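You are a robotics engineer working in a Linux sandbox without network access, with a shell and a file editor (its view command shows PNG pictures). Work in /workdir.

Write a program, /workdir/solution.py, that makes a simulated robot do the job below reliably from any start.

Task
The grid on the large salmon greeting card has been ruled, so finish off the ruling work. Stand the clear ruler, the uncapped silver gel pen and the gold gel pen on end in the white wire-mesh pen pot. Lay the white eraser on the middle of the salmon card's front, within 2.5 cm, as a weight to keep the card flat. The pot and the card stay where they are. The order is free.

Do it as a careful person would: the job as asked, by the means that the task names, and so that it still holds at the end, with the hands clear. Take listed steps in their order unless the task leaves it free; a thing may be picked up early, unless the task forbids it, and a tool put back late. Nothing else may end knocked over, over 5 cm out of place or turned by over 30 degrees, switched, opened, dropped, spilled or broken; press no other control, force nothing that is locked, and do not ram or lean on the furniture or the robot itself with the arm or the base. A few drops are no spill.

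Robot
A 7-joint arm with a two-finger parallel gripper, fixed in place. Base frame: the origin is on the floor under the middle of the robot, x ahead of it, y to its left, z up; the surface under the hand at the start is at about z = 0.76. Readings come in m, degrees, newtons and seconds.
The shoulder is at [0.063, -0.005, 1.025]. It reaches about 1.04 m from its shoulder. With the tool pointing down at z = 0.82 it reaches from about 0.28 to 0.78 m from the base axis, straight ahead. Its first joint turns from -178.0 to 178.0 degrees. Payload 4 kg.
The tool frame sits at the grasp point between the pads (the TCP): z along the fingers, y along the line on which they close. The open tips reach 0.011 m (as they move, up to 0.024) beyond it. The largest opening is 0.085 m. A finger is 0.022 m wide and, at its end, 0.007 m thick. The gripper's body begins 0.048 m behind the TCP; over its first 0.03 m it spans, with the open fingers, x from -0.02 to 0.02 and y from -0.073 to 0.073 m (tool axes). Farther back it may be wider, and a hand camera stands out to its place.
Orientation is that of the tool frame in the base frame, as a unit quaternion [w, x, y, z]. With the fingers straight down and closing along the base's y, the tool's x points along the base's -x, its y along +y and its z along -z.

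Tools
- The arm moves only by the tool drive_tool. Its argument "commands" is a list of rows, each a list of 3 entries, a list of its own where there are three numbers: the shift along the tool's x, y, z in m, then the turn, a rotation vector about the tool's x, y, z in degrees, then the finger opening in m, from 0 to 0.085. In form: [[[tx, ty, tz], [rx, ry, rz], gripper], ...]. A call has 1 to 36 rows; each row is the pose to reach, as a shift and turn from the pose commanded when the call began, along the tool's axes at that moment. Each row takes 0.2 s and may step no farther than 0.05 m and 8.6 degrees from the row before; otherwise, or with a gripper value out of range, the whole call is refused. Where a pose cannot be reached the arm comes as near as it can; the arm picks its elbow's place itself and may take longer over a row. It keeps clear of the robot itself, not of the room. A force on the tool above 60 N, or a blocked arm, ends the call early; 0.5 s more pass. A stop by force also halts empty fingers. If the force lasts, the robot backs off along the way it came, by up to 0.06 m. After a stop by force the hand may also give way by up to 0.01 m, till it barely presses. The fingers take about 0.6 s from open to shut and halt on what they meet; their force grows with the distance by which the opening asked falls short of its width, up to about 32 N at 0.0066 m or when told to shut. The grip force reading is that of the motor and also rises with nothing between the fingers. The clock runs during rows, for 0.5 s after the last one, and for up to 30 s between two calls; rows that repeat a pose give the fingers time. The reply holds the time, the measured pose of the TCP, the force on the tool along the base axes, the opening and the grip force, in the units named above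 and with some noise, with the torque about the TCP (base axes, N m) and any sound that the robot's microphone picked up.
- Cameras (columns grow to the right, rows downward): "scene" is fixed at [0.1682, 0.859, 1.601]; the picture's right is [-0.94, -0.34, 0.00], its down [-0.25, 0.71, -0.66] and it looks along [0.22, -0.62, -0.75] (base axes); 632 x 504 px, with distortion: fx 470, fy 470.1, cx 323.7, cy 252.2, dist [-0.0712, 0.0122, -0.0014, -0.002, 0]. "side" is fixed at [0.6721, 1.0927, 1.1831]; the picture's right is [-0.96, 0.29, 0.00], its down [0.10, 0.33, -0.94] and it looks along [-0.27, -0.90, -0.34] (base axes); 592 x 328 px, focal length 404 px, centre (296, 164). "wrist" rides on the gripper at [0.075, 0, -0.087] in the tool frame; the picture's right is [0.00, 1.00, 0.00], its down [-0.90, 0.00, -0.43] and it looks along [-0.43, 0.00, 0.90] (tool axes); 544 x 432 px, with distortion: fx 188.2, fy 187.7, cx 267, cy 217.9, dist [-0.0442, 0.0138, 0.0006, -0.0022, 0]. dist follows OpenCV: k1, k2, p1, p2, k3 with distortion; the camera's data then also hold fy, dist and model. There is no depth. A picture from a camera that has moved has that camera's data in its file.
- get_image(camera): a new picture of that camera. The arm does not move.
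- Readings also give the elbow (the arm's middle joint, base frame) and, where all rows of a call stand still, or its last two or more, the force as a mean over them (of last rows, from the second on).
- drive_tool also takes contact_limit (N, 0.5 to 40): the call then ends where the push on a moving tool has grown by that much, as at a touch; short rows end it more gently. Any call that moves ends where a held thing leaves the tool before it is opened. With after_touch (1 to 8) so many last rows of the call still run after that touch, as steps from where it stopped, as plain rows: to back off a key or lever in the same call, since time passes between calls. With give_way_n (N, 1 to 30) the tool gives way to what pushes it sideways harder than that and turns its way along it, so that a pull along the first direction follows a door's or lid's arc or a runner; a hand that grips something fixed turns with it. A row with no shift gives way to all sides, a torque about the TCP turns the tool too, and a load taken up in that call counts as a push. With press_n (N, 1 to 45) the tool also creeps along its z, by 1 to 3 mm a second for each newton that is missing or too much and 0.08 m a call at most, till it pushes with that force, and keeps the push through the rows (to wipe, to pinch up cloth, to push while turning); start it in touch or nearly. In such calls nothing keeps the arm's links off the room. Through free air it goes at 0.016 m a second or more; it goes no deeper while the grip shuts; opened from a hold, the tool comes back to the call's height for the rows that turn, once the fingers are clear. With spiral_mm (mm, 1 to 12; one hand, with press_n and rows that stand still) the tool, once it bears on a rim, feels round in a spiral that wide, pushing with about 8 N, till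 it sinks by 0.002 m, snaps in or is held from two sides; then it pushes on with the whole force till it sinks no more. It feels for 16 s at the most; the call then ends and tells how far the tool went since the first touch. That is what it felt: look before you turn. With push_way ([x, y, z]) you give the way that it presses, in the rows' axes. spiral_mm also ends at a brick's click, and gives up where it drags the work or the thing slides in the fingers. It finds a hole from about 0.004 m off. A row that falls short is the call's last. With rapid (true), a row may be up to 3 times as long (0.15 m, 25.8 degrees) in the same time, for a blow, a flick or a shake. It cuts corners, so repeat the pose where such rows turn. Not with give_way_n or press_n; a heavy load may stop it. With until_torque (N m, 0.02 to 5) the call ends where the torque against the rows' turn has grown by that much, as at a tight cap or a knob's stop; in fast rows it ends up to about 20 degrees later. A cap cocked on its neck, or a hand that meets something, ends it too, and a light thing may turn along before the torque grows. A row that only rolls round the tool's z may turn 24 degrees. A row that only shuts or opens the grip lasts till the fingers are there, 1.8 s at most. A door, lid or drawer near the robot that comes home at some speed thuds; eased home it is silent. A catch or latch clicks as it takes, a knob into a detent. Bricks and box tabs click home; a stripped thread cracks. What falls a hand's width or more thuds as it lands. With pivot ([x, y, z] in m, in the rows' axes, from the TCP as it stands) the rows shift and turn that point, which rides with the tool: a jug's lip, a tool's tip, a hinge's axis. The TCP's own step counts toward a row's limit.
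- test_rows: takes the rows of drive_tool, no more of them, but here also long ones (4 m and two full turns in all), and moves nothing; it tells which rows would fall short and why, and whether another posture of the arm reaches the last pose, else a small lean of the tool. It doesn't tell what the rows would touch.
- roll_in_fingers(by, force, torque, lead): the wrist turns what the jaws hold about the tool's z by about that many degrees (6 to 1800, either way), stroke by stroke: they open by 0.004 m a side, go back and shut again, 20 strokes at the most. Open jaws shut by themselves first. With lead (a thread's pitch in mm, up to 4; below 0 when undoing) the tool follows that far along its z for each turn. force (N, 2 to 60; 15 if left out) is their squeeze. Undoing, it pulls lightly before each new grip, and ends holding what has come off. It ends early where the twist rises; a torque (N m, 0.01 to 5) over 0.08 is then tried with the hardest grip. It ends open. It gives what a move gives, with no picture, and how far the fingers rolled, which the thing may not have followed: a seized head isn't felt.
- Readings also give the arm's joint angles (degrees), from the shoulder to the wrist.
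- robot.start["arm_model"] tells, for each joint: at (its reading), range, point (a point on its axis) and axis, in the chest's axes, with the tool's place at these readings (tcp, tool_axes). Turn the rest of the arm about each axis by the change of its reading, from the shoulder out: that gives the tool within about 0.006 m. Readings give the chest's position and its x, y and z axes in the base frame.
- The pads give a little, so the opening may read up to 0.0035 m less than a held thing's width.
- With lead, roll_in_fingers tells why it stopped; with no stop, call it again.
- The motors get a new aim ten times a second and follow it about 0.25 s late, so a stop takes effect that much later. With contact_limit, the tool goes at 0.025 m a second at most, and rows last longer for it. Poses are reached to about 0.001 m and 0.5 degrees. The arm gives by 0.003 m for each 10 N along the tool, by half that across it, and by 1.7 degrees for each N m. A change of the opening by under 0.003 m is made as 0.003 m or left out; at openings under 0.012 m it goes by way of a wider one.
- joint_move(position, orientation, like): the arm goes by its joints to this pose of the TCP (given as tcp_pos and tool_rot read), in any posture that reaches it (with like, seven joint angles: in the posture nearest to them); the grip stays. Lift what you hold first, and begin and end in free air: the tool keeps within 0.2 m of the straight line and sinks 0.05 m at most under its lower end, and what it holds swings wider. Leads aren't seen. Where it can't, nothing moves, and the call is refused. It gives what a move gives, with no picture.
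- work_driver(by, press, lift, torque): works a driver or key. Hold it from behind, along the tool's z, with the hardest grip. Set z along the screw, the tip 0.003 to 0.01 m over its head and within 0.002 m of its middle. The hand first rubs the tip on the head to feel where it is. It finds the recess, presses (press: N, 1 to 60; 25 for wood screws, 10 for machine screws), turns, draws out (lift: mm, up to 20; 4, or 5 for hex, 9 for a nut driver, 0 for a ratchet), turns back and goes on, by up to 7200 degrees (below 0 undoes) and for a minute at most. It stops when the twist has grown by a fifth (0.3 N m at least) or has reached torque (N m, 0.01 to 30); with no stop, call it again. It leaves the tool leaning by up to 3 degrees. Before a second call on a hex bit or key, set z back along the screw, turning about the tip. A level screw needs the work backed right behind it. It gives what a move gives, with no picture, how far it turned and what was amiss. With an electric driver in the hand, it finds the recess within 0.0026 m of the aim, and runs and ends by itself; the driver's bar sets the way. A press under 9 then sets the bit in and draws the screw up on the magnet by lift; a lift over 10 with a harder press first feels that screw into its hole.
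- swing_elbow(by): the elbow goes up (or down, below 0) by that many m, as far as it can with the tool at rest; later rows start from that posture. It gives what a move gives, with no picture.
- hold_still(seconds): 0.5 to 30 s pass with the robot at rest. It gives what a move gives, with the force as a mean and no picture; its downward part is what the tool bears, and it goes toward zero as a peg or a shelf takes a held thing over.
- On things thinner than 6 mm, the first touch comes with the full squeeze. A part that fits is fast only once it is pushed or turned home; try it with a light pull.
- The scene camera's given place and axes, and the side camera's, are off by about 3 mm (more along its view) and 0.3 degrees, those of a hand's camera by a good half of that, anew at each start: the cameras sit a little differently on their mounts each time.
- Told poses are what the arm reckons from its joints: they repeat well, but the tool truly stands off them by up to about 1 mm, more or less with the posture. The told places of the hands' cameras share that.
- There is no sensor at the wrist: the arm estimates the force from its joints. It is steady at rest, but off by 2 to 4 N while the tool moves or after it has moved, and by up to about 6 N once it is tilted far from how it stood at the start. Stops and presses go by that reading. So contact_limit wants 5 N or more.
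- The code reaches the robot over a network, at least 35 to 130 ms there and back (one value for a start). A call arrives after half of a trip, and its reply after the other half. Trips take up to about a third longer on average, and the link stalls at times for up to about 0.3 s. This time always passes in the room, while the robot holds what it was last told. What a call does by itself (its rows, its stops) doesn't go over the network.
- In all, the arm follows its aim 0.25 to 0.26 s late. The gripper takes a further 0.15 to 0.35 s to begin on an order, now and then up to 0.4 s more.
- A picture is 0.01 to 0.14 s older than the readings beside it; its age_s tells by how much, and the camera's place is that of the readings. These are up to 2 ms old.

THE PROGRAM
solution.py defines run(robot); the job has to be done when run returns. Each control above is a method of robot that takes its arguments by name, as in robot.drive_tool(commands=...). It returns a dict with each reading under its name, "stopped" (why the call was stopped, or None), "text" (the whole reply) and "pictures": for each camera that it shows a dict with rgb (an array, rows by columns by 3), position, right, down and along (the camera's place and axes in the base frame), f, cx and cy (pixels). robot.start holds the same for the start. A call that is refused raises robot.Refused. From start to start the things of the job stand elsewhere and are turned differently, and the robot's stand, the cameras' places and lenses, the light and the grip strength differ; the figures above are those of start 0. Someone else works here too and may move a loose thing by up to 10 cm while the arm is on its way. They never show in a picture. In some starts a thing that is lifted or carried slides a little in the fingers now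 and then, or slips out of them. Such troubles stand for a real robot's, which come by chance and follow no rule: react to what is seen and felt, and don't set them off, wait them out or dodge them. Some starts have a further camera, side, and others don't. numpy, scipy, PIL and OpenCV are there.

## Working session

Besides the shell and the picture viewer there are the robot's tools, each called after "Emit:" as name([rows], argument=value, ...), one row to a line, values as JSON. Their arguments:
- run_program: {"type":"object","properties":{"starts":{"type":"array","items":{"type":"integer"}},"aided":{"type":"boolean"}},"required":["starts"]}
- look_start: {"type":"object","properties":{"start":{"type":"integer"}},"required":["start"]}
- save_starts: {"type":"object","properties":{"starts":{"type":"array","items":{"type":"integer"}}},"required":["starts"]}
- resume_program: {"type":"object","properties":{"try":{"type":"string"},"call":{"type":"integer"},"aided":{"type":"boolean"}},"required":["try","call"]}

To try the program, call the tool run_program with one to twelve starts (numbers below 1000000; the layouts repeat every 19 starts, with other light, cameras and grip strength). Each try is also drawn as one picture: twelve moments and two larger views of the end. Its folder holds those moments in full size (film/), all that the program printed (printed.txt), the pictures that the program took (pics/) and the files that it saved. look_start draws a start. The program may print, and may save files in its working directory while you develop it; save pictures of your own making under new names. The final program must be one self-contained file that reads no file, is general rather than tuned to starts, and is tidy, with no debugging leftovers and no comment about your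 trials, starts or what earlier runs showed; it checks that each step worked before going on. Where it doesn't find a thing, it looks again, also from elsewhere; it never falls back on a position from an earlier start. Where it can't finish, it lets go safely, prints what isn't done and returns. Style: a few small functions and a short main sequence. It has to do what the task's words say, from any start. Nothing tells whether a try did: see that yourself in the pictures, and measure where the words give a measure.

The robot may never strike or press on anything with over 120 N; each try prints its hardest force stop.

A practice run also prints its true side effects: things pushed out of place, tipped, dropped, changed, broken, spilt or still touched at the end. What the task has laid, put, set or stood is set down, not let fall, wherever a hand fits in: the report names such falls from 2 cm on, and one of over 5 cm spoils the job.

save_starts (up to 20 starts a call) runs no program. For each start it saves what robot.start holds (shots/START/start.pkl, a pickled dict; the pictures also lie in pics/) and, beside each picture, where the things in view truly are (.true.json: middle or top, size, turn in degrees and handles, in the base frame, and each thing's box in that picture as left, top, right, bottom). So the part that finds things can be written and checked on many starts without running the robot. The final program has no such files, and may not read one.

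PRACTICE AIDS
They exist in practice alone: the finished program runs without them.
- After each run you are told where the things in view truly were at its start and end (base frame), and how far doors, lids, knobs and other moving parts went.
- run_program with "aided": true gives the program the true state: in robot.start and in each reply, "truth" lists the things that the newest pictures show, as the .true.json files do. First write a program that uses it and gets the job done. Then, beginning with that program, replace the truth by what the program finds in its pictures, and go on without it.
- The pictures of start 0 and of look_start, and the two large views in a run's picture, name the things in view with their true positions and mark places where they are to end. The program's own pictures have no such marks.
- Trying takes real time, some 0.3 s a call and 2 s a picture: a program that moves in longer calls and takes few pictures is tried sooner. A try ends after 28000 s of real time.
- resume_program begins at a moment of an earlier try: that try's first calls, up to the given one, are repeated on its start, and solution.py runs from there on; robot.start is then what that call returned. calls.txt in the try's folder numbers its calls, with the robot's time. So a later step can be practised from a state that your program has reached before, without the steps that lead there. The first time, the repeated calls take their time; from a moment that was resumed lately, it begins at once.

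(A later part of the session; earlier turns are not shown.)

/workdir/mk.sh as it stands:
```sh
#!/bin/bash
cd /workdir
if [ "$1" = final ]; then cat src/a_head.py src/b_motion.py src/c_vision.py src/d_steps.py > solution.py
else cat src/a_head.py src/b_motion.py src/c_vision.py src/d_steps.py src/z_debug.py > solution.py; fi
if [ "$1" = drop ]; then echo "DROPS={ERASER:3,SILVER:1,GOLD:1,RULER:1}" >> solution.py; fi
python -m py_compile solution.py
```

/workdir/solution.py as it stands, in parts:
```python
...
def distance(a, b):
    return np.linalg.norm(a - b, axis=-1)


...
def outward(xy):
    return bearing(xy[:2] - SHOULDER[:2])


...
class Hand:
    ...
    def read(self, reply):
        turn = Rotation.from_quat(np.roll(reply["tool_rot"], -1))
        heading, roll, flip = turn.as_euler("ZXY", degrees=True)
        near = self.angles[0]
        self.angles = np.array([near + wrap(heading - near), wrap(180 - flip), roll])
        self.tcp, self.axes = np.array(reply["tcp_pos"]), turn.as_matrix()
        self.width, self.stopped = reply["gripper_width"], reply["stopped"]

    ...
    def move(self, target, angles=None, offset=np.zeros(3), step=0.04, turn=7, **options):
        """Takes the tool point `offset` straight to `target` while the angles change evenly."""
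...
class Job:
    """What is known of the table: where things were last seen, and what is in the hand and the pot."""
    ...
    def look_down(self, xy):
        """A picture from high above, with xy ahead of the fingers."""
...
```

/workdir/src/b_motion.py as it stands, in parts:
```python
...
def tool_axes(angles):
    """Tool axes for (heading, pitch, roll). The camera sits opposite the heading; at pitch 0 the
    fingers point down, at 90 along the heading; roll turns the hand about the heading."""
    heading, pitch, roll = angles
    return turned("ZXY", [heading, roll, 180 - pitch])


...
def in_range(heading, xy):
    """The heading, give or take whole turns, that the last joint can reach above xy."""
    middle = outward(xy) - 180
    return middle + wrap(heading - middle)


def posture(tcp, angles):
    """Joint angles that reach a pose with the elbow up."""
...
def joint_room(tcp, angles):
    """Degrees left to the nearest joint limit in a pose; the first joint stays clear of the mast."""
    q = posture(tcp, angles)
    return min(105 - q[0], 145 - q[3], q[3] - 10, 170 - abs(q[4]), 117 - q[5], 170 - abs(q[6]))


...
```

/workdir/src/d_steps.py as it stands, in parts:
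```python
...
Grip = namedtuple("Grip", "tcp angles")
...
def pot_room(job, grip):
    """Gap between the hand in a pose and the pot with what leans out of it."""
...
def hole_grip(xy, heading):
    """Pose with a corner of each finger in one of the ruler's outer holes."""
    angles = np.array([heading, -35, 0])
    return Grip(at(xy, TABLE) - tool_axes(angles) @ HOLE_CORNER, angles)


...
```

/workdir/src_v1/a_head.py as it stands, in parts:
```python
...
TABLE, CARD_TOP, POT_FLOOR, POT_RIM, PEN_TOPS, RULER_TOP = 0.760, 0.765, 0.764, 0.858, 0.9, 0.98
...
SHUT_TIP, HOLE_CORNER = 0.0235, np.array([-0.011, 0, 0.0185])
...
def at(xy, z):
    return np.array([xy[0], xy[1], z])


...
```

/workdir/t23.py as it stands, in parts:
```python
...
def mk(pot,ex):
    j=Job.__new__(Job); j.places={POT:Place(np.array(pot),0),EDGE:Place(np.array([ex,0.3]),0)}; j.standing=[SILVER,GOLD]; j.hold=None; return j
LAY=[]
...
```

```bash
cd /workdir && cat > t24.py <<'E'
from t23 import *
for i,l in enumerate(LAY): print(i,l[0],l[1],l[2],l[3],end=' | ')
print()
for i,xy,a in[(15,[0.26,0.17],-80),(9,[0.28,0.06],-100),(9,[0.33,0.1],-90),(9,[0.36,0.17],-107),(8,[0.3,0.48],-197),(2,[0.45,0.17],-63),(11,[0.47,0.16],-62),(17,[0.47,0.4],-47)]:
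    j=mk(*LAY[i][:2]); xy=np.array(xy); print(i,xy,a)
    for t in(90,-90):
        h=in_range(a+t,xy); o=[]
        for p in(-20,-35,-45,-55):
            an=np.array([h,p,0]); g=Grip(at(xy,TABLE)-tool_axes(an)@HOLE_CORNER,an); o.append((p,round(joint_room(*g)),round(pot_room(j,g)*1000)))
        print('    ',round(h),o,posture(*hole_grip(xy,h)).round())
E
python t24.py; grep -n "edge\|pinch" old/*.py 2>/dev/null | grep -i "thin\|edges" | head -5
```

```text
0 [0.374, 0.073] 0.19 [0.223, 0.459] -91.0 | 1 [0.402, 0.03] 0.19 [0.256, 0.353] -99.0 | 2 [0.397, 0.044] 0.19 [0.43, 0.326] -6.0 | 3 [0.362, 0.039] 0.19 [0.244, 0.449] 108.0 | 4 [0.42, 0.068] 0.24 [0.326, 0.339] 2.0 | 5 [0.316, 0.022] 0.19 [0.271, 0.339] 90.0 | 6 [0.344, 0.051] 0.24 [0.322, 0.48] -13.0 | 7 [0.353, 0.009] 0.19 [0.313, 0.345] 1.0 | 8 [0.322, 0.202] 0.24 [0.423, 0.365] 26.0 | 9 [0.444, 0.323] 0.24 [0.283, 0.142] -99.0 | 10 [0.312, 0.088] 0.19 [0.373, 0.34] -4.0 | 11 [0.404, 0.076] 0.19 [0.313, 0.247] -170.0 | 12 [0.232, 0.209] 0.19 [0.308, 0.357] -3.0 | 13 [0.452, -0.06] 0.24 [0.291, 0.297] 70.0 | 14 [0.403, 0.045] 0.19 [0.365, 0.299] 5.0 | 15 [0.404, -0.009] 0.19 [0.226, 0.244] -75.0 | 16 [0.29, 0.05] 0.19 [0.223, 0.303] -85.0 | 17 [0.467, 0.264] 0.24 [0.279, 0.378] -96.0 | 18 [0.345, 0.176] 0.19 [0.259, 0.432] -97.0 | 
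15 [0.26 0.17] -80
     10 [(-20, 2, 98), (-35, -1, 90), (-45, -2, 88), (-55, -3, 87)] [ 28.  45.   0. 111. -12.  58. 171.]
     -170 [(-20, -22, 117), (-35, -53, 131), (-45, -74, 141), (-55, -83, 150)] [  80.   52.    0.  165.  140.   58. -223.]
9 [0.28 0.06] -100
     -10 [(-20, -2, 176), (-35, -4, 170), (-45, -5, 168), (-55, -5, 168)] [  4.  44.   0. 116. -10.  55. 174.]
     -190 [(-20, -31, 191), (-35, -84, 202), (-45, -35, 209), (-55, -109, 216)] [  65.   84.    0.  180.  146.   94. -254.]
9 [0.33 0.1 ] -90
     0 [(-20, -1, 118), (-35, -3, 111), (-45, -4, 108), (-55, -4, 108)] [ 13.  47.   0. 104.  -8.  63. 173.]
     -180 [(-20, -15, 136), (-35, -41, 149), (-45, -29, 158), (-55, -26, 167)] [  48.   54.    0.  167.  153.   68. -211.]
9 [0.36 0.17] -107
     -17 [(-20, 13, 44), (-35, 8, 45), (-45, 6, 49), (-55, 5, 55)] [ 14.  49.   0.  99. -19.  65. 162.]
     -197 [(-20, 8, 52), (-35, -14, 63), (-45, -25, 71), (-55, -33, 81)] [  60.   40.    0.  142.  106.   36. -184.]
8 [0.3  0.48] -197
     -107 [(-20, 37, 112), (-35, 0, 79), (-45, -9, 43), (-55, -14, 12)] [  59.   42.    0.  123. -157.   21.  170.]
     -287 [(-20, -3, 151), (-35, -3, 185), (-45, -16, 208), (-55, -23, 214)] [  66.   77.    0.   28.    4.  110. -173.]
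2 [0.45 0.17] -63
     -333 [(-20, -8, 18), (-35, -8, 44), (-45, -8, 63), (-55, -8, 71)] [  25.   60.    0.   70.    1.   85. -178.]
     -153 [(-20, 9, 0), (-35, -11, -13), (-45, -13, -18), (-55, -17, -17)] [  21.   40.    0.  144. -175.   39.  181.]
11 [0.47 0.16] -62
     -332 [(-20, -6, -19), (-35, -6, 13), (-45, -6, 36), (-55, -6, 47)] [  23.   61.    0.   66.    3.   87. -176.]
     -152 [(-20, 18, -34), (-35, -10, -46), (-45, -15, -46), (-55, -20, -42)] [  17.   40.    0.  141. -169.   36.  180.]
17 [0.47 0.4 ] -47
     43 [(-20, -9, 21), (-35, -10, 43), (-45, -16, 61), (-55, -23, 68)] [ 44.  89.   0.   0.  -1. 126. 179.]
     -137 [(-20, 44, 6), (-35, -8, -7), (-45, -10, -9), (-55, -10, -6)] [  45.   43.    0.  117.  176.   16. -178.]
old/c_vision.py:50:    edges = np.dstack([(dx * dx - dy * dy).sum(axis=2), (2 * dx * dy).sum(axis=2)]) / energy[..., None]
old/c_vision.py:53:    return (np.dstack([edges, 0.7 * np.tanh(contrast / (0.2, 0.12, 0.25))]) * seen[..., None]).astype(np.float32)
```

```bash
cd /workdir && ./mk.sh final && cat >> solution.py <<'E'

def run(robot):
    job=Job(robot); h=job.hand
    for xy,sg in(((0.28,0.06),1),((0.26,0.2),-1),((0.33,0.3),1),((0.45,0.3),1),((0.45,0.3),-1)):
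        xy=np.array(xy); job.look_down(xy); base=outward(xy)-180+180*sg
        g=hole_grip(xy,base-30*sg); h.move(at(g.tcp,0.95),g.angles); h.move(at(g.tcp,0.88))
        print(xy,sg)
        for d in(-10,0,10,20,30):
            g=hole_grip(xy,base+d*sg); g=Grip(at(g.tcp,0.88),g.angles)
            try: h.move(g.tcp,g.angles)
            except Setback as e: print(e)
            r=robot.hold_still(seconds=0.5); h.read(r)
            print('  ',d,'model q7 %.0f'%posture(*g)[6],'err mm %.1f'%(distance(h.tcp,g.tcp)*1000),(h.angles-g.angles).round(1),np.round(r['joint angles']).astype(int),np.round(r['elbow'],2))
        h.move(h.tcp,(base-30*sg,-35,0))
E
```

```text
(no output)
```

Emit:
run_program(starts=[15], aided=true)

```text
start 15: the program ran to its end; ended at 139 s after 81 calls; force stops 0; side effects: none; picture: runs/022_start15/film.png
truly, at the start (base frame, m): clear ruler middle [0.226, 0.244, 0.761], turned -75.0 degrees; pen pot middle [0.404, -0.009, 0.809], turned 60.0 degrees; silver gel pen middle [0.38, 0.18, 0.764], turned -90.0 degrees; gold gel pen middle [0.38, 0.35, 0.765], turned -90.0 degrees; eraser middle [0.374, 0.481, 0.766], turned -90.0 degrees; card front top [0.721, 0.25, 0.767], turned -90.0 degrees; blue note card middle [0.522, -0.055, 0.76], turned -85.0 degrees; glue stick cap middle [0.645, -0.075, 0.835], turned -90.0 degrees; green note card middle [0.53, 0.055, 0.76], turned -107.0 degrees; red paint pan middle [0.49, -0.15, 0.766], turned -90.0 degrees; glue stick middle [0.645, -0.075, 0.801], turned -90.0 degrees; blue paint pan middle [0.498, -0.203, 0.766], turned -90.0 degrees
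truly, at the end (base frame, m): clear ruler middle [0.226, 0.244, 0.761], turned -75.0 degrees; pen pot middle [0.404, -0.009, 0.809], turned 60.0 degrees; silver gel pen middle [0.38, 0.18, 0.764], turned -90.0 degrees; gold gel pen middle [0.38, 0.35, 0.765], turned -90.0 degrees; eraser middle [0.374, 0.481, 0.766], turned -90.0 degrees; card front top [0.721, 0.25, 0.767], turned -90.0 degrees; gold pen cap middle [0.433, 0.349, 0.766], turned -90.0 degrees; white note card middle [0.525, 0.45, 0.76], turned -76.0 degrees; rubber stamp middle [0.635, 0.44, 0.793], turned -66.0 degrees; green note card middle [0.53, 0.055, 0.76], turned -107.0 degrees; cream note card middle [0.54, 0.556, 0.76], turned -97.0 degrees; card cover middle [0.721, 0.25, 0.767], turned to 4.9 degrees (shut 0.0, open 178.0); salmon greeting card middle [0.72, 0.25, 0.76], turned -90.0 degrees; green card offcut middle [0.725, 0.41, 0.76], turned -65.0 degrees; rubber stamp middle [0.665, 0.525, 0.793], turned -103.0 degrees; grey pen cap middle [0.671, 0.066, 0.765], turned 60.0 degrees
truly, parts that move: card cover turns from 0 (shut) to 178 (open) degrees: 4.9 at the start, 4.9 to 4.9 on the way, 4.9 at the end
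   -10 model q7 176 err mm 0.2 [-0.2  0.3 -0.1] [ -4  33 -21 112   5  72 165] [ 0.29 -0.02  1.38]
   0 model q7 180 err mm 0.3 [0.2 0.1 0. ] [ -5  35 -29 111  11  73 164] [ 0.3  -0.03  1.37]
   10 model q7 184 err mm 0.3 [-0.  -0.3  0. ] [ -4  37 -34 111  17  75 164] [ 0.31 -0.03  1.37]
   20 model q7 187 err mm 0.8 [-0.   0.  -0.1] [ -4  38 -40 112  22  76 165] [ 0.31 -0.02  1.36]
   30 model q7 190 err mm 0.5 [ 0.   0.2 -0.1] [ -4  40 -48 113  29  79 164] [ 0.33 -0.02  1.35]
[0.26 0.2 ] -1
   -10 model q7 -176 err mm 0.6 [-0.1  0.1  0. ] [  72   40   36  102  -12   79 -155] [0.15 0.26 1.35]
   0 model q7 -180 err mm 0.5 [ 0.  -0.   0.3] [  69   40   38  102  -16   81 -158] [0.16 0.25 1.34]
   10 model q7 -184 err mm 0.3 [ 0.1  0.1 -0.1] [  67   41   40  102  -20   82 -162] [0.18 0.25 1.34]
   20 model q7 -188 err mm 0.2 [-0.2 -0.1  0.2] [  64   41   42  104  -24   83 -165] [0.19 0.25 1.34]
   30 model q7 -192 err mm 0.3 [-0.1  0.4 -0.3] [  64   42   48  105  -29   85 -166] [0.19 0.25 1.34]
[0.33 0.3 ] 1
   -10 model q7 174 err mm 1.0 [-0.4  0.2  0.1] [ 36  50 -18  74   6  92 165] [0.32 0.18 1.3 ]
   0 model q7 180 err mm 0.5 [ 0.2 -0.3  0.1] [ 36  52 -23  72  13  94 168] [0.33 0.19 1.29]
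   10 model q7 186 err mm 0.4 [-0.1 -0.2 -0.2] [ 37  52 -29  73  20  96 171] [0.33 0.19 1.28]
   20 model q7 192 err mm 0.7 [ 0.1  0.2 -0.1] [ 37  53 -34  75  27  96 174] [0.33 0.2  1.28]
   30 model q7 197 err mm 0.4 [-0.1  0.3  0.1] [ 36  54 -42  77  35  98 175] [0.34 0.19 1.27]
[0.45 0.3 ] 1
   -10 model q7 173 err mm 0.6 [ 0.2 -0.1 -0.1] [ 30  62 -16  45   6 108 166] [0.39 0.18 1.22]
   0 model q7 180 err mm 0.7 [-0.3 -0.1  0.1] [ 33  63 -14  45  10 109 174] [0.38 0.2  1.22]
   10 model q7 187 err mm 0.7 [ 0.3  0.1 -0.1] [ 31  64 -30  45  25 110 176] [0.39 0.19 1.21]
   20 model q7 194 err mm 0.4 [-0.3 -0.   0. ] [ 28  67 -47  47  41 114 175] [0.4  0.18 1.19]
   30 model q7 201 err mm 2.1 [ 0.   0.4 -0.4] [ 26  71 -64  52  57 117 175] [0.42 0.17 1.17]
[0.45 0.3 ] -1
   -10 model q7 -173 err mm 0.9 [-0.   0.5  0.1] [  59   70   66   48  -40  116 -145] [0.27 0.34 1.16]
   0 model q7 -180 err mm 0.4 [ 0.1 -0.  -0.3] [  56   70   63   47  -42  118 -155] [0.29 0.32 1.16]
   10 model q7 -187 err mm 0.2 [ 0.  -0.  -0.2] [  52   69   58   47  -44  118 -164] [0.31 0.31 1.17]
   20 model q7 -194 err mm 0.5 [ 0.1 -0.1  0.3] [  50   68   58   50  -48  118 -171] [0.32 0.3  1.18]
   30 model q7 -201 err mm 2.0 [-0.3  0.4  0.1] [  51   68   63   55  -54  118 -176] [0.32 0.3  1.18]
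```

```bash
cd /workdir && ls && cat mk.sh && wc -l src/*.py && cat src/a_head.py src/b_motion.py
```

```text
__pycache__
avg.py
br.py
brief.py
corners.pkl
crop.py
data.py
e1.py
ed.py
erasers.pkl
ev1.py
ev2.py
ev3.py
ev4.py
evh.py
geo.py
held.py
holds.pkl
ik2.py
ik3.py
kin.py
lib0.py
m1.py
mk.sh
mont.py
o1.txt
o2.txt
old
pens.pkl
pick.py
pics
plan_test.py
runs
shots
show.py
solution.py
src
src_v1
st.py
start0
summ.py
sun.py
t1.py
t10.py
t11.py
t12.py
t13.py
t14.py
t15.py
t16.py
t17.py
t18.py
t19.py
t2.py
t20.py
t21.py
t22.py
t23.py
t24.py
t3.py
t4.py
t5.py
t6.py
t7.py
t8.py
t9.py
v
#!/bin/bash
cd /workdir
if [ "$1" = final ]; then cat src/a_head.py src/b_motion.py src/c_vision.py src/d_steps.py > solution.py
else cat src/a_head.py src/b_motion.py src/c_vision.py src/d_steps.py src/z_debug.py > solution.py; fi
if [ "$1" = drop ]; then echo "DROPS={ERASER:3,SILVER:1,GOLD:1,RULER:1}" >> solution.py; fi
python -m py_compile solution.py
   64 src/a_head.py
  122 src/b_motion.py
  225 src/c_vision.py
  472 src/d_steps.py
   55 src/z_aided.py
   76 src/z_debug.py
 1014 total
"""Lays the eraser on the salmon card and stands both gel pens and the ruler in the pen pot.

Everything is found with the wrist camera. The ruler is too thin to be pinched off the table,
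so it is first slid part way over the table's edge.
"""
from collections import namedtuple
from functools import lru_cache

import cv2
import numpy as np
from scipy.spatial.transform import Rotation

ERASER, SILVER, GOLD, RULER = "eraser", "silver gel pen", "gold gel pen", "clear ruler"
POT, CARD, EDGE = "pen pot", "salmon card", "table's edge"

# Heights above the floor and sizes, in m.
TABLE, CARD_TOP, POT_FLOOR, POT_RIM, PEN_TOPS, RULER_TOP = 0.760, 0.765, 0.764, 0.858, 0.9, 0.98
POT_RADIUS, CARD_SIDES = 0.040, (0.14, 0.185)
LENGTH = {ERASER: 0.062, SILVER: 0.141, GOLD: 0.150, RULER: 0.210}
WIDTH = {ERASER: 0.022, SILVER: 0.009, GOLD: 0.012, RULER: 0.032}
FACE = {ERASER: 0.012, SILVER: 0.0045, GOLD: 0.005, RULER: 0.001}

# The arm, and the hand in the tool frame.
SHOULDER, UPPER_ARM, FOREARM, WRIST_TO_TCP = np.array([0.06, 0.0, 1.025]), 0.421, 0.314, 0.31
OPEN, OPEN_TIP = 0.085, np.array([0.0086, 0.0428, 0.011])
SHUT_TIP, HOLE_CORNER = 0.0235, np.array([-0.011, 0, 0.0185])
# Balls (x, y, z, radius) that enclose the fingers, their links, the cameras and the wrist.
HAND_BALLS = np.array(
    [(0, side * y, z, r) for side in (-1, 1)
     for y, z, r in ((0.02, 0.008, 0.016), (0.035, -0.02, 0.018), (0.05, -0.06, 0.022))]
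    + [(0.075, 0, -0.097, 0.03), (-0.055, 0, -0.11, 0.03)]
    + [(0, 0, z, 0.046) for z in (-0.09, -0.13, -0.18, -0.24)])

Place = namedtuple("Place", "xy angle")


class Setback(Exception):
    """A step did not work out and has to be begun again."""


def wrap(angle, period=360):
    return (angle + period / 2) % period - period / 2


def direction(angle):
    return np.array([np.cos(np.radians(angle)), np.sin(np.radians(angle))])


def bearing(vector):
    return np.degrees(np.arctan2(vector[1], vector[0]))


def distance(a, b):
    return np.linalg.norm(a - b, axis=-1)


def at(xy, z):
    return np.array([xy[0], xy[1], z])


def turned(axis, angle):
    return Rotation.from_euler(axis, angle, degrees=True).as_matrix()


# ---------------------------------------------------------------- moving

def tool_axes(angles):
    """Tool axes for (heading, pitch, roll). The camera sits opposite the heading; at pitch 0 the
    fingers point down, at 90 along the heading; roll turns the hand about the heading."""
    heading, pitch, roll = angles
    return turned("ZXY", [heading, roll, 180 - pitch])


def outward(xy):
    return bearing(xy[:2] - SHOULDER[:2])


def in_range(heading, xy):
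    """The heading, give or take whole turns, that the last joint can reach above xy."""
    middle = outward(xy) - 180
    return middle + wrap(heading - middle)


def posture(tcp, angles):
    """Joint angles that reach a pose with the elbow up."""
    axes = tool_axes(angles)
    wrist = tcp - WRIST_TO_TCP * axes[:, 2] - SHOULDER
    reach = np.linalg.norm(wrist)
    bend = np.arccos(np.clip((reach**2 - UPPER_ARM**2 - FOREARM**2) / (2 * UPPER_ARM * FOREARM), -1, 1))
    lean = np.arccos(wrist[2] / reach) - np.arctan2(FOREARM * np.sin(bend), UPPER_ARM + FOREARM * np.cos(bend))
    swing, lean, bend = bearing(wrist), np.degrees(lean), np.degrees(bend)
    twist, flex, spin = Rotation.from_matrix(turned("ZY", [swing, lean + bend]).T @ axes).as_euler("ZYZ", degrees=True)
    spin = 180 + angles[0] - swing + wrap(swing - angles[0] - spin)
    return np.array([swing, lean, 0, bend, -twist, flex, spin])


def joint_room(tcp, angles):
    """Degrees left to the nearest joint limit in a pose; the first joint stays clear of the mast."""
    q = posture(tcp, angles)
    return min(105 - q[0], 145 - q[3], q[3] - 10, 170 - abs(q[4]), 117 - q[5], 170 - abs(q[6]))


class Hand:
    """The robot's hand, moved in the base frame."""

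    def __init__(self, robot):
        self.robot, self.opening, self.angles = robot, OPEN, np.zeros(3)
        self.camera_error = np.zeros(3)
        self.read(robot.start)

    def read(self, reply):
        turn = Rotation.from_quat(np.roll(reply["tool_rot"], -1))
        heading, roll, flip = turn.as_euler("ZXY", degrees=True)
        near = self.angles[0]
        self.angles = np.array([near + wrap(heading - near), wrap(180 - flip), roll])
        self.tcp, self.axes = np.array(reply["tcp_pos"]), turn.as_matrix()
        self.width, self.stopped = reply["gripper_width"], reply["stopped"]

    def point(self, offset):
        return self.tcp + self.axes @ offset

    def row(self, pose, offset):
        axes = tool_axes(pose[3:])
        shift = self.axes.T @ (pose[:3] - axes @ offset - self.tcp)
        turn = Rotation.from_matrix(self.axes.T @ axes).as_rotvec(degrees=True)
        return [shift.tolist(), turn.tolist(), self.opening]

    def move(self, target, angles=None, offset=np.zeros(3), step=0.04, turn=7, **options):
        """Takes the tool point `offset` straight to `target` while the angles change evenly."""
        first = np.r_[self.point(offset), self.angles]
        last = np.r_[target, self.angles if angles is None else angles]
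        swept = np.abs(last - first)[3:].sum()
        length = distance(last[:3], first[:3]) + np.radians(swept) * np.linalg.norm(offset)
        count = int(np.ceil(max(length / step, swept / turn, 1)))
        poses = np.linspace(first, last, count + 1)[1:]
        for part in np.array_split(poses, int(np.ceil(max(count / 34, swept / 150)))):
            self.read(self.robot.drive_tool(commands=[self.row(pose, offset) for pose in part], **options))
            if self.stopped:
                if "contact_limit" in options:
                    return
                raise Setback(f"the move was {self.stopped}")
            if distance(self.point(offset), part[-1, :3]) > 0.01:
                raise Setback("the arm fell short of a pose")

    def lift(self, by, **options):
        self.move(self.tcp + [0, 0, by], **options)

    def rise(self, z):
        """Goes up; once above the pot's rim the fingers come to point nearly down and a stretched arm draws in."""
        heading, pitch, _ = self.angles
        xy = self.tcp[:2] - max(distance(self.tcp[:2], SHOULDER[:2]) - 0.58, 0) * direction(outward(self.tcp))
        if self.tcp[2] < 0.87:
            self.move(at(self.tcp, 0.88), step=0.025)
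        if self.tcp[2] < z - 0.005:
            self.move(at(xy, z), (heading, max(pitch, -10), 0))
        if pitch > 0:
            self.move(self.tcp, (heading, -10, 0))

    def touch_down(self, depth):
        """Sinks until something is felt; tells whether that happened within `depth`."""
        self.lift(-depth, step=0.003, contact_limit=5)
        return bool(self.stopped)

    def grip(self, *openings):
        self.opening = openings[-1]
        rows = [[[0, 0, 0], [0, 0, 0], opening] for opening in openings for _ in range(3)]
        self.read(self.robot.drive_tool(commands=rows))

    def holds(self, name):
        return self.opening == 0 and abs(self.width - WIDTH[name]) < 0.005

    def jump(self, tcp, angles):
        """Goes by the joints, which also brings the elbow back up."""
        turn = np.roll(Rotation.from_matrix(tool_axes(angles)).as_quat(), 1)
        reply = self.robot.joint_move(position=tcp.tolist(), orientation=turn.tolist(),
                                      like=posture(tcp, angles).tolist())
        self.angles = np.array(angles)
        self.read(reply)

    def look(self):
        """A picture of the wrist camera, together with the state of the hand."""
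        picture = self.robot.get_image(camera="wrist")["pictures"]["wrist"]
        return dict(picture, position=picture["position"] + self.axes @ self.camera_error,
                    tcp=self.tcp, axes=self.axes, opening=self.width)
```

```bash
cd /workdir && cat src/c_vision.py
```

```text
# ---------------------------------------------------------------- seeing

# How things look from above, as bars: from, to, half width in mm, and colour relative to the table's.
LOOKS = {
    ERASER: [(-32, 32, 18, 0.96), (-35, 35, 14, 0.64), (-31, 31, 11, 1.15)],
    SILVER: [(-67, 69, 11, 0.92), (-70, 58, 7.5, 0.88), (-62, 53, 3.8, (1.08, 1.1, 1.14)),
             (-46, 59, 1, (1.27, 1.35, 1.5)), (-70.5, -61, 4.5, (0.62, 0.66, 0.74)), (54, 64, 3.5, 0.73),
             (64, 70.5, 1.2, 0.53)],
    GOLD: [(-72, 78, 10.5, 0.92), (-75, 73, 6.5, 0.88), (-65, -43, 3, 1.05), (-42, 48, 2.5, (1.3, 1.1, 0.62)),
           (45, 74, 7, 0.75), (-77, -67, 4, (1.18, 0.98, 0.58)), (66, 75, 7, (1.12, 0.9, 0.46))],
    RULER: [(-105, 105, 16, (1.06, 1.1, 1.2))],
}
RULER_HOLES = (-38, 0, 38)
# Ends, and the ruler's row of holes, count several times over: from, to, half width in mm, and factor.
STRESS = {ERASER: (28, 60, 20, 2), SILVER: (55, 90, 20, 2), GOLD: (55, 90, 20, 2), RULER: (0, 120, 9, 12)}
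# Lightness, yellowness and redness from red, green and blue.
TINTS = np.float32([(1 / 3, 1 / 3, 1 / 3), (0, 1, -1), (1, -1.3, 0.3)]).T
WEIGHTS = {ERASER: (1, 1, 1.5, 1, 0.65), SILVER: (1, 1, 1, 2, 2), GOLD: (1, 1, 1, 2, 3), RULER: (1, 1, 0.3, 0.5, 0.3)}
# How much a place that is blown out to white still counts.
GLARE = {ERASER: 0.7, SILVER: 0.8, GOLD: 1, RULER: 0.4}
# The score from which a fit counts as found.
FOUND = {ERASER: 0.5, SILVER: 0.49, GOLD: 0.47, RULER: 0.45, POT: 0.3, CARD: 0.7, EDGE: 0.25}


def best_fit(fits):
    return max(fits, key=lambda fit: fit[0], default=(0, None))


def grid(middle, size, scale):
    return middle + scale * (np.indices((size, size))[::-1].transpose(1, 2, 0) - size // 2)


def plane_view(picture, middle, half, scale, axes=np.eye(3)):
    """The picture as it falls on the plane through `middle` along the first two axes.
    Returns the logarithm of its colours and a mask of the places that the hand does not hide."""
    columns, rows = (np.arange(-round(h / scale), round(h / scale) + 1) * scale for h in half)
    rays = middle - picture["position"] + columns[None, :, None] * axes[:, 0] + rows[:, None, None] * axes[:, 1]
    depth = np.maximum(rays @ picture["along"], 1e-3)
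    x, y = (np.clip(rays @ picture[axis] / depth, -2, 2) for axis in ("right", "down"))
    k1, k2, p1, p2, k3 = picture.get("dist", np.zeros(5))
    r2 = x * x + y * y
    radial = 1 + r2 * (k1 + r2 * (k2 + r2 * k3))
    u = picture["cx"] + picture["f"] * (x * radial + 2 * p1 * x * y + p2 * (r2 + 2 * x * x))
    v = picture["cy"] + picture.get("fy", picture["f"]) * (y * radial + p1 * (r2 + 2 * y * y) + 2 * p2 * x * y)
    height, width = picture["rgb"].shape[:2]
    beside = np.abs(x) - picture["opening"] / 0.29
    hand = (y > 0.6) | ((beside > 0) & (y > 0.06 + np.maximum(0.45 * (beside - 0.25), 0)))
    seen = (u > 1) & (u < width - 2) & (v > 1) & (v < height - 2) & ~hand
    colours = cv2.remap(np.float32(picture["rgb"]), np.float32(u), np.float32(v), cv2.INTER_LINEAR,
                        borderMode=cv2.BORDER_REPLICATE)
    return np.log(colours + 8), seen


def camera_error(pictures):
    """How far the camera sits from its told place, judged by where the open fingertips show."""
    picture = dict(pictures[0], rgb=np.max([picture["rgb"] for picture in pictures], axis=0))
    tcp, axes, scale = picture["tcp"], picture["axes"], 0.00025
    y, x = np.mgrid[-8:9, -40:41]
    corner = ((x < 0) & (abs(y) < 5)) * -np.sign(y) / 40 + ((y > 0) & (abs(x) < 5)) * np.sign(x) / 8
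    tips = []
    for mirror in np.array([(1, 1, 1), (1, -1, 1)]):
        colours, _ = plane_view(picture, tcp + axes @ (OPEN_TIP * mirror), (0.018, 0.01), scale, axes * mirror)
        match = cv2.matchTemplate(np.exp(colours.mean(axis=2)), np.float32(corner), cv2.TM_CCORR)
        tips.append((OPEN_TIP + at(grid(0, len(match), scale).reshape(-1, 2)[match.argmax()], 0)) * mirror)
    told = axes.T @ (picture["position"] - tcp)
    shrink = 2 * OPEN_TIP[1] / distance(*tips)
    return OPEN_TIP * (1, 0, 1) - shrink * (np.mean(tips, axis=0) - told) - told


def features(colours, seen, scale):
    """Edge direction (two layers), and lightness, yellowness and redness against the surroundings."""
    blurred = cv2.GaussianBlur(colours, (0, 0), max(0.0007 / scale, 0.7))
    tints = (blurred - np.median(blurred, axis=(0, 1))) @ TINTS
    dx, dy = (cv2.Sobel(tints[..., :2], -1, *order, scale=1 / 8) for order in ((1, 0), (0, 1)))
    energy = (dx * dx + dy * dy).sum(axis=2)
    energy += max(3 * np.median(energy[seen]) if seen.any() else 0, (6 * scale) ** 2)
    edges = np.dstack([(dx * dx - dy * dy).sum(axis=2), (2 * dx * dy).sum(axis=2)]) / energy[..., None]
    coarse = np.uint8(np.clip(tints * 100 + 128, 0, 255))
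    contrast = tints - (cv2.medianBlur(coarse, int(0.04 / scale) * 2 + 1) - 127.5) / 100
    return np.float32(np.dstack([edges, 0.7 * np.tanh(contrast / (0.2, 0.12, 0.25))]) * seen[..., None])


@lru_cache(maxsize=None)
def pattern(name, scale, angle):
    """The features of a drawing of the thing, and how much each of them counts."""
    points = grid(0, 6 * round((LENGTH[name] / 2 + 0.02) / scale) + 3, scale / 3 * 1000)
    along, across = points @ direction(angle), np.abs(points @ direction(angle + 90))
    drawing = np.ones(along.shape + (3,), np.float32)
    for first, last, half, colour in LOOKS[name]:
        drawing[(along > first) & (along < last) & (across < half)] = colour
    for hole in RULER_HOLES * (name == RULER):
        drawing[np.hypot((along - hole) / 15, across / 5.5) < 1] = 1
    drawing = cv2.GaussianBlur(np.log(drawing), (0, 0), 1.5)[1::3, 1::3]
    window = ((np.abs(along) < LENGTH[name] * 500 + 12) & (across < WIDTH[name] * 500 + 7))[1::3, 1::3]
    box = tuple(slice(index.min(), index.max() + 1) for index in np.nonzero(window))
    layers = features(drawing, window, scale)[box] * np.float32(WEIGHTS[name])
    first, last, half, stress = STRESS[name]
    stressed = ((np.abs(along) >= first) & (np.abs(along) < last) & (across < half))[1::3, 1::3]
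    return layers, np.float32(window * np.where(stressed, stress, 1))[box]


def correlate(image, kernel):
    return cv2.filter2D(np.float32(image), -1, kernel, borderType=cv2.BORDER_CONSTANT)


def likeness(layers, telling, template, window):
    """Normalised correlation of the template with the layers around each of their points.
    What is missing where the picture is less telling counts less against the fit."""
    overlap = sum(map(correlate, cv2.split(layers), cv2.split(template * window[..., None])))
    energy = correlate((layers**2).sum(axis=2) + 0.03 * telling, window)
    return overlap / np.sqrt(energy * correlate(telling, window * (template**2).sum(axis=2)))


def scan(picture, name, middle, reach, angles, scale):
    """For each point around `middle`: how well the thing fits there, and at which angle."""
    half = reach + LENGTH[name] / 2 + 0.015
    colours, seen = plane_view(picture, at(middle, TABLE + FACE[name]), (half, half), scale)
    layers = features(colours, seen, scale) * np.float32(WEIGHTS[name])
    blown_out = cv2.erode(colours.min(axis=2), np.ones((3, 3))) > np.log(254)
    telling = np.where(blown_out, GLARE[name], 1)
    scores = np.array([likeness(layers, telling, *pattern(name, scale, angle % 360)) for angle in angles])
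    points = grid(middle, len(seen), scale)
    near = distance(points, middle) <= reach
    return scores.max(axis=0)[near], points[near], np.array(angles)[scores.argmax(axis=0)][near]


def close_fit(picture, name, place):
    """The score and place of the best fit close to a guess, whichever way round the thing lies."""
    flips = (0, 180) if name in (SILVER, GOLD) else (0,)
    angles = [round(place.angle) + flip + turn for flip in flips for turn in range(-4, 5)]
    scores, points, turns = scan(picture, name, place.xy, 0.012, angles, 0.001)
    return scores.max(), Place(points[scores.argmax()], turns[scores.argmax()])


def thing_fit(picture, name, middle, reach, allowed):
    """The score and place of the best fit of a lying thing among the allowed points."""
    scores, points, turns = scan(picture, name, middle, reach, range(0, 180, 4), 0.002)
    scores[~allowed(points)] = 0
    fits = []
    while len(fits) < 3 and scores.max() > 0:
        best = scores.argmax()
        fits.append(close_fit(picture, name, Place(points[best], turns[best])))
        scores[distance(points, points[best]) < 0.015] = 0
    return best_fit(fits)


def ring_scores(picture, middle, reach, z):
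    """For each point around `middle`: how much of a light ring of the pot's size lies around it."""
    scale, size = 0.002, 2 * round(reach / 0.002) + 1
    colours, seen = plane_view(picture, at(middle, z), (reach + 0.05, reach + 0.05), scale)
    light = np.where(seen, cv2.GaussianBlur(colours.mean(axis=2), (0, 0), 0.5), np.float32("nan"))
    ridges = []
    for angle in range(0, 360, 8):
        inner, ring, outer = (cv2.getRectSubPix(light, (size, size), len(light) // 2 + r / scale * direction(angle))
                              for r in POT_RADIUS + np.array([-0.004, 0, 0.004]))
        ridges += [np.tanh((ring - side) / 0.05) for side in (inner, outer)]
    return np.nan_to_num(ridges).mean(axis=0), grid(middle, size, scale)


def pot_fit(picture, middle, reach, allowed):
    """The score and place of the pot, from the rings of its rim and its base."""
    (rim, points), (base, _) = (ring_scores(picture, middle, reach, z) for z in (POT_RIM, POT_FLOOR))
    scores = (0.75 * rim + 0.25 * base) * allowed(points)
    return scores.max(), Place(points.reshape(-1, 2)[scores.argmax()], 0)


def card_fit(picture, middle, reach, allowed):
    """The share of the card that shows as one salmon patch, and the middle of that patch."""
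    scale = 0.002
    colours, seen = plane_view(picture, at(middle, CARD_TOP), (reach + 0.12, reach + 0.12), scale)
    seen &= allowed(grid(middle, len(seen), scale))
    if not seen.any():
        return 0, None
    table = np.median(colours[seen], axis=0)
    red, green, blue = cv2.split(cv2.GaussianBlur(colours, (0, 0), 1) - table)
    salmon = seen & (red - green > 0.15) & (green - blue > -0.03) & (red > -0.5)
    salmon = cv2.morphologyEx(np.uint8(salmon), cv2.MORPH_OPEN, np.ones((5, 5)))
    fits = []
    for outline in cv2.findContours(salmon, cv2.RETR_EXTERNAL, cv2.CHAIN_APPROX_SIMPLE)[0]:
        centre, sides, angle = cv2.minAreaRect(outline)
        if (np.sort(sides) * scale < np.add(CARD_SIDES, 0.025)).all():
            xy = middle + (np.array(centre) - len(salmon) // 2) * scale
            share = cv2.contourArea(outline) * scale**2 / np.prod(CARD_SIDES)
            fits.append((min(share, 1 / share), Place(xy, angle)))
    return best_fit(fits)


def edge_fit(picture, middle, reach):
    """How clearly the table's near edge shows, and a point on it with the inward direction."""
    fits = []
    for angle in range(-10, 11):
        colours, seen = plane_view(picture, at(middle, TABLE), (reach, 0.12), 0.001, turned("Z", angle))
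        green = colours[..., 1]
        step = (np.tanh(green[:, 4:] - green[:, :-4]) * seen[:, 4:] * seen[:, :-4]).mean(axis=0)
        fits.append((step.max(), Place(middle + (step.argmax() - len(step) // 2) * 0.001 * direction(angle), angle)))
    return best_fit(fits)


def marks(pictures, hold, tilt, first, last):
    """The marks across a held thing that all the pictures agree on, if it were at this tilt:
    their steps in the three tints, and their strength whichever way they go."""
    slopes = []
    for picture in pictures:
        axes = picture["axes"] @ turned("Y", -tilt)
        middle = picture["tcp"] + picture["axes"] @ hold.pinch + axes[:, 0] * (first + last) / 2
        colours, _ = plane_view(picture, middle, ((last - first) / 2, WIDTH[hold.name] / 4 + 0.0005), 0.001, axes)
        slopes.append(cv2.Sobel(cv2.GaussianBlur(colours, (0, 0), 0.8) @ TINTS, -1, 1, 0, scale=1 / 8))
    agreed = (np.maximum(np.min(slopes, axis=0), 0) + np.minimum(np.max(slopes, axis=0), 0)) / (0.02, 0.02, 0.04)
    strength = 1.5 * np.tanh(np.linalg.norm(agreed, axis=2) / 1.5) ** 2
    return np.float32(np.dstack([np.tanh(agreed), strength]))


def hold_fit(pictures, hold):
    """The score and the hold that fit best, judged against the picture taken as the thing was gripped."""
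    picture, tilt, length = hold.gripped
    end, slides = round(length / 0.002) * 0.002 + 0.004, np.arange(-12, 13) * 0.001
    template = np.pad(marks([picture], hold, tilt, 0.02, end), ((0, 0), (0, 100), (0, 0)))
    fits = []
    for pivot in range(-15, 72):
        layers = marks(pictures, hold, tilt + pivot, 0.02 + slides[0], end + 0.1 + slides[-1])
        scores = cv2.matchTemplate(layers, template, cv2.TM_CCORR_NORMED)[0] - 15 * np.abs(slides) - abs(pivot) / 1000
        fits.append((scores.max(), hold._replace(tilt=tilt + pivot, length=length + slides[scores.argmax()])))
    return best_fit(fits)
```

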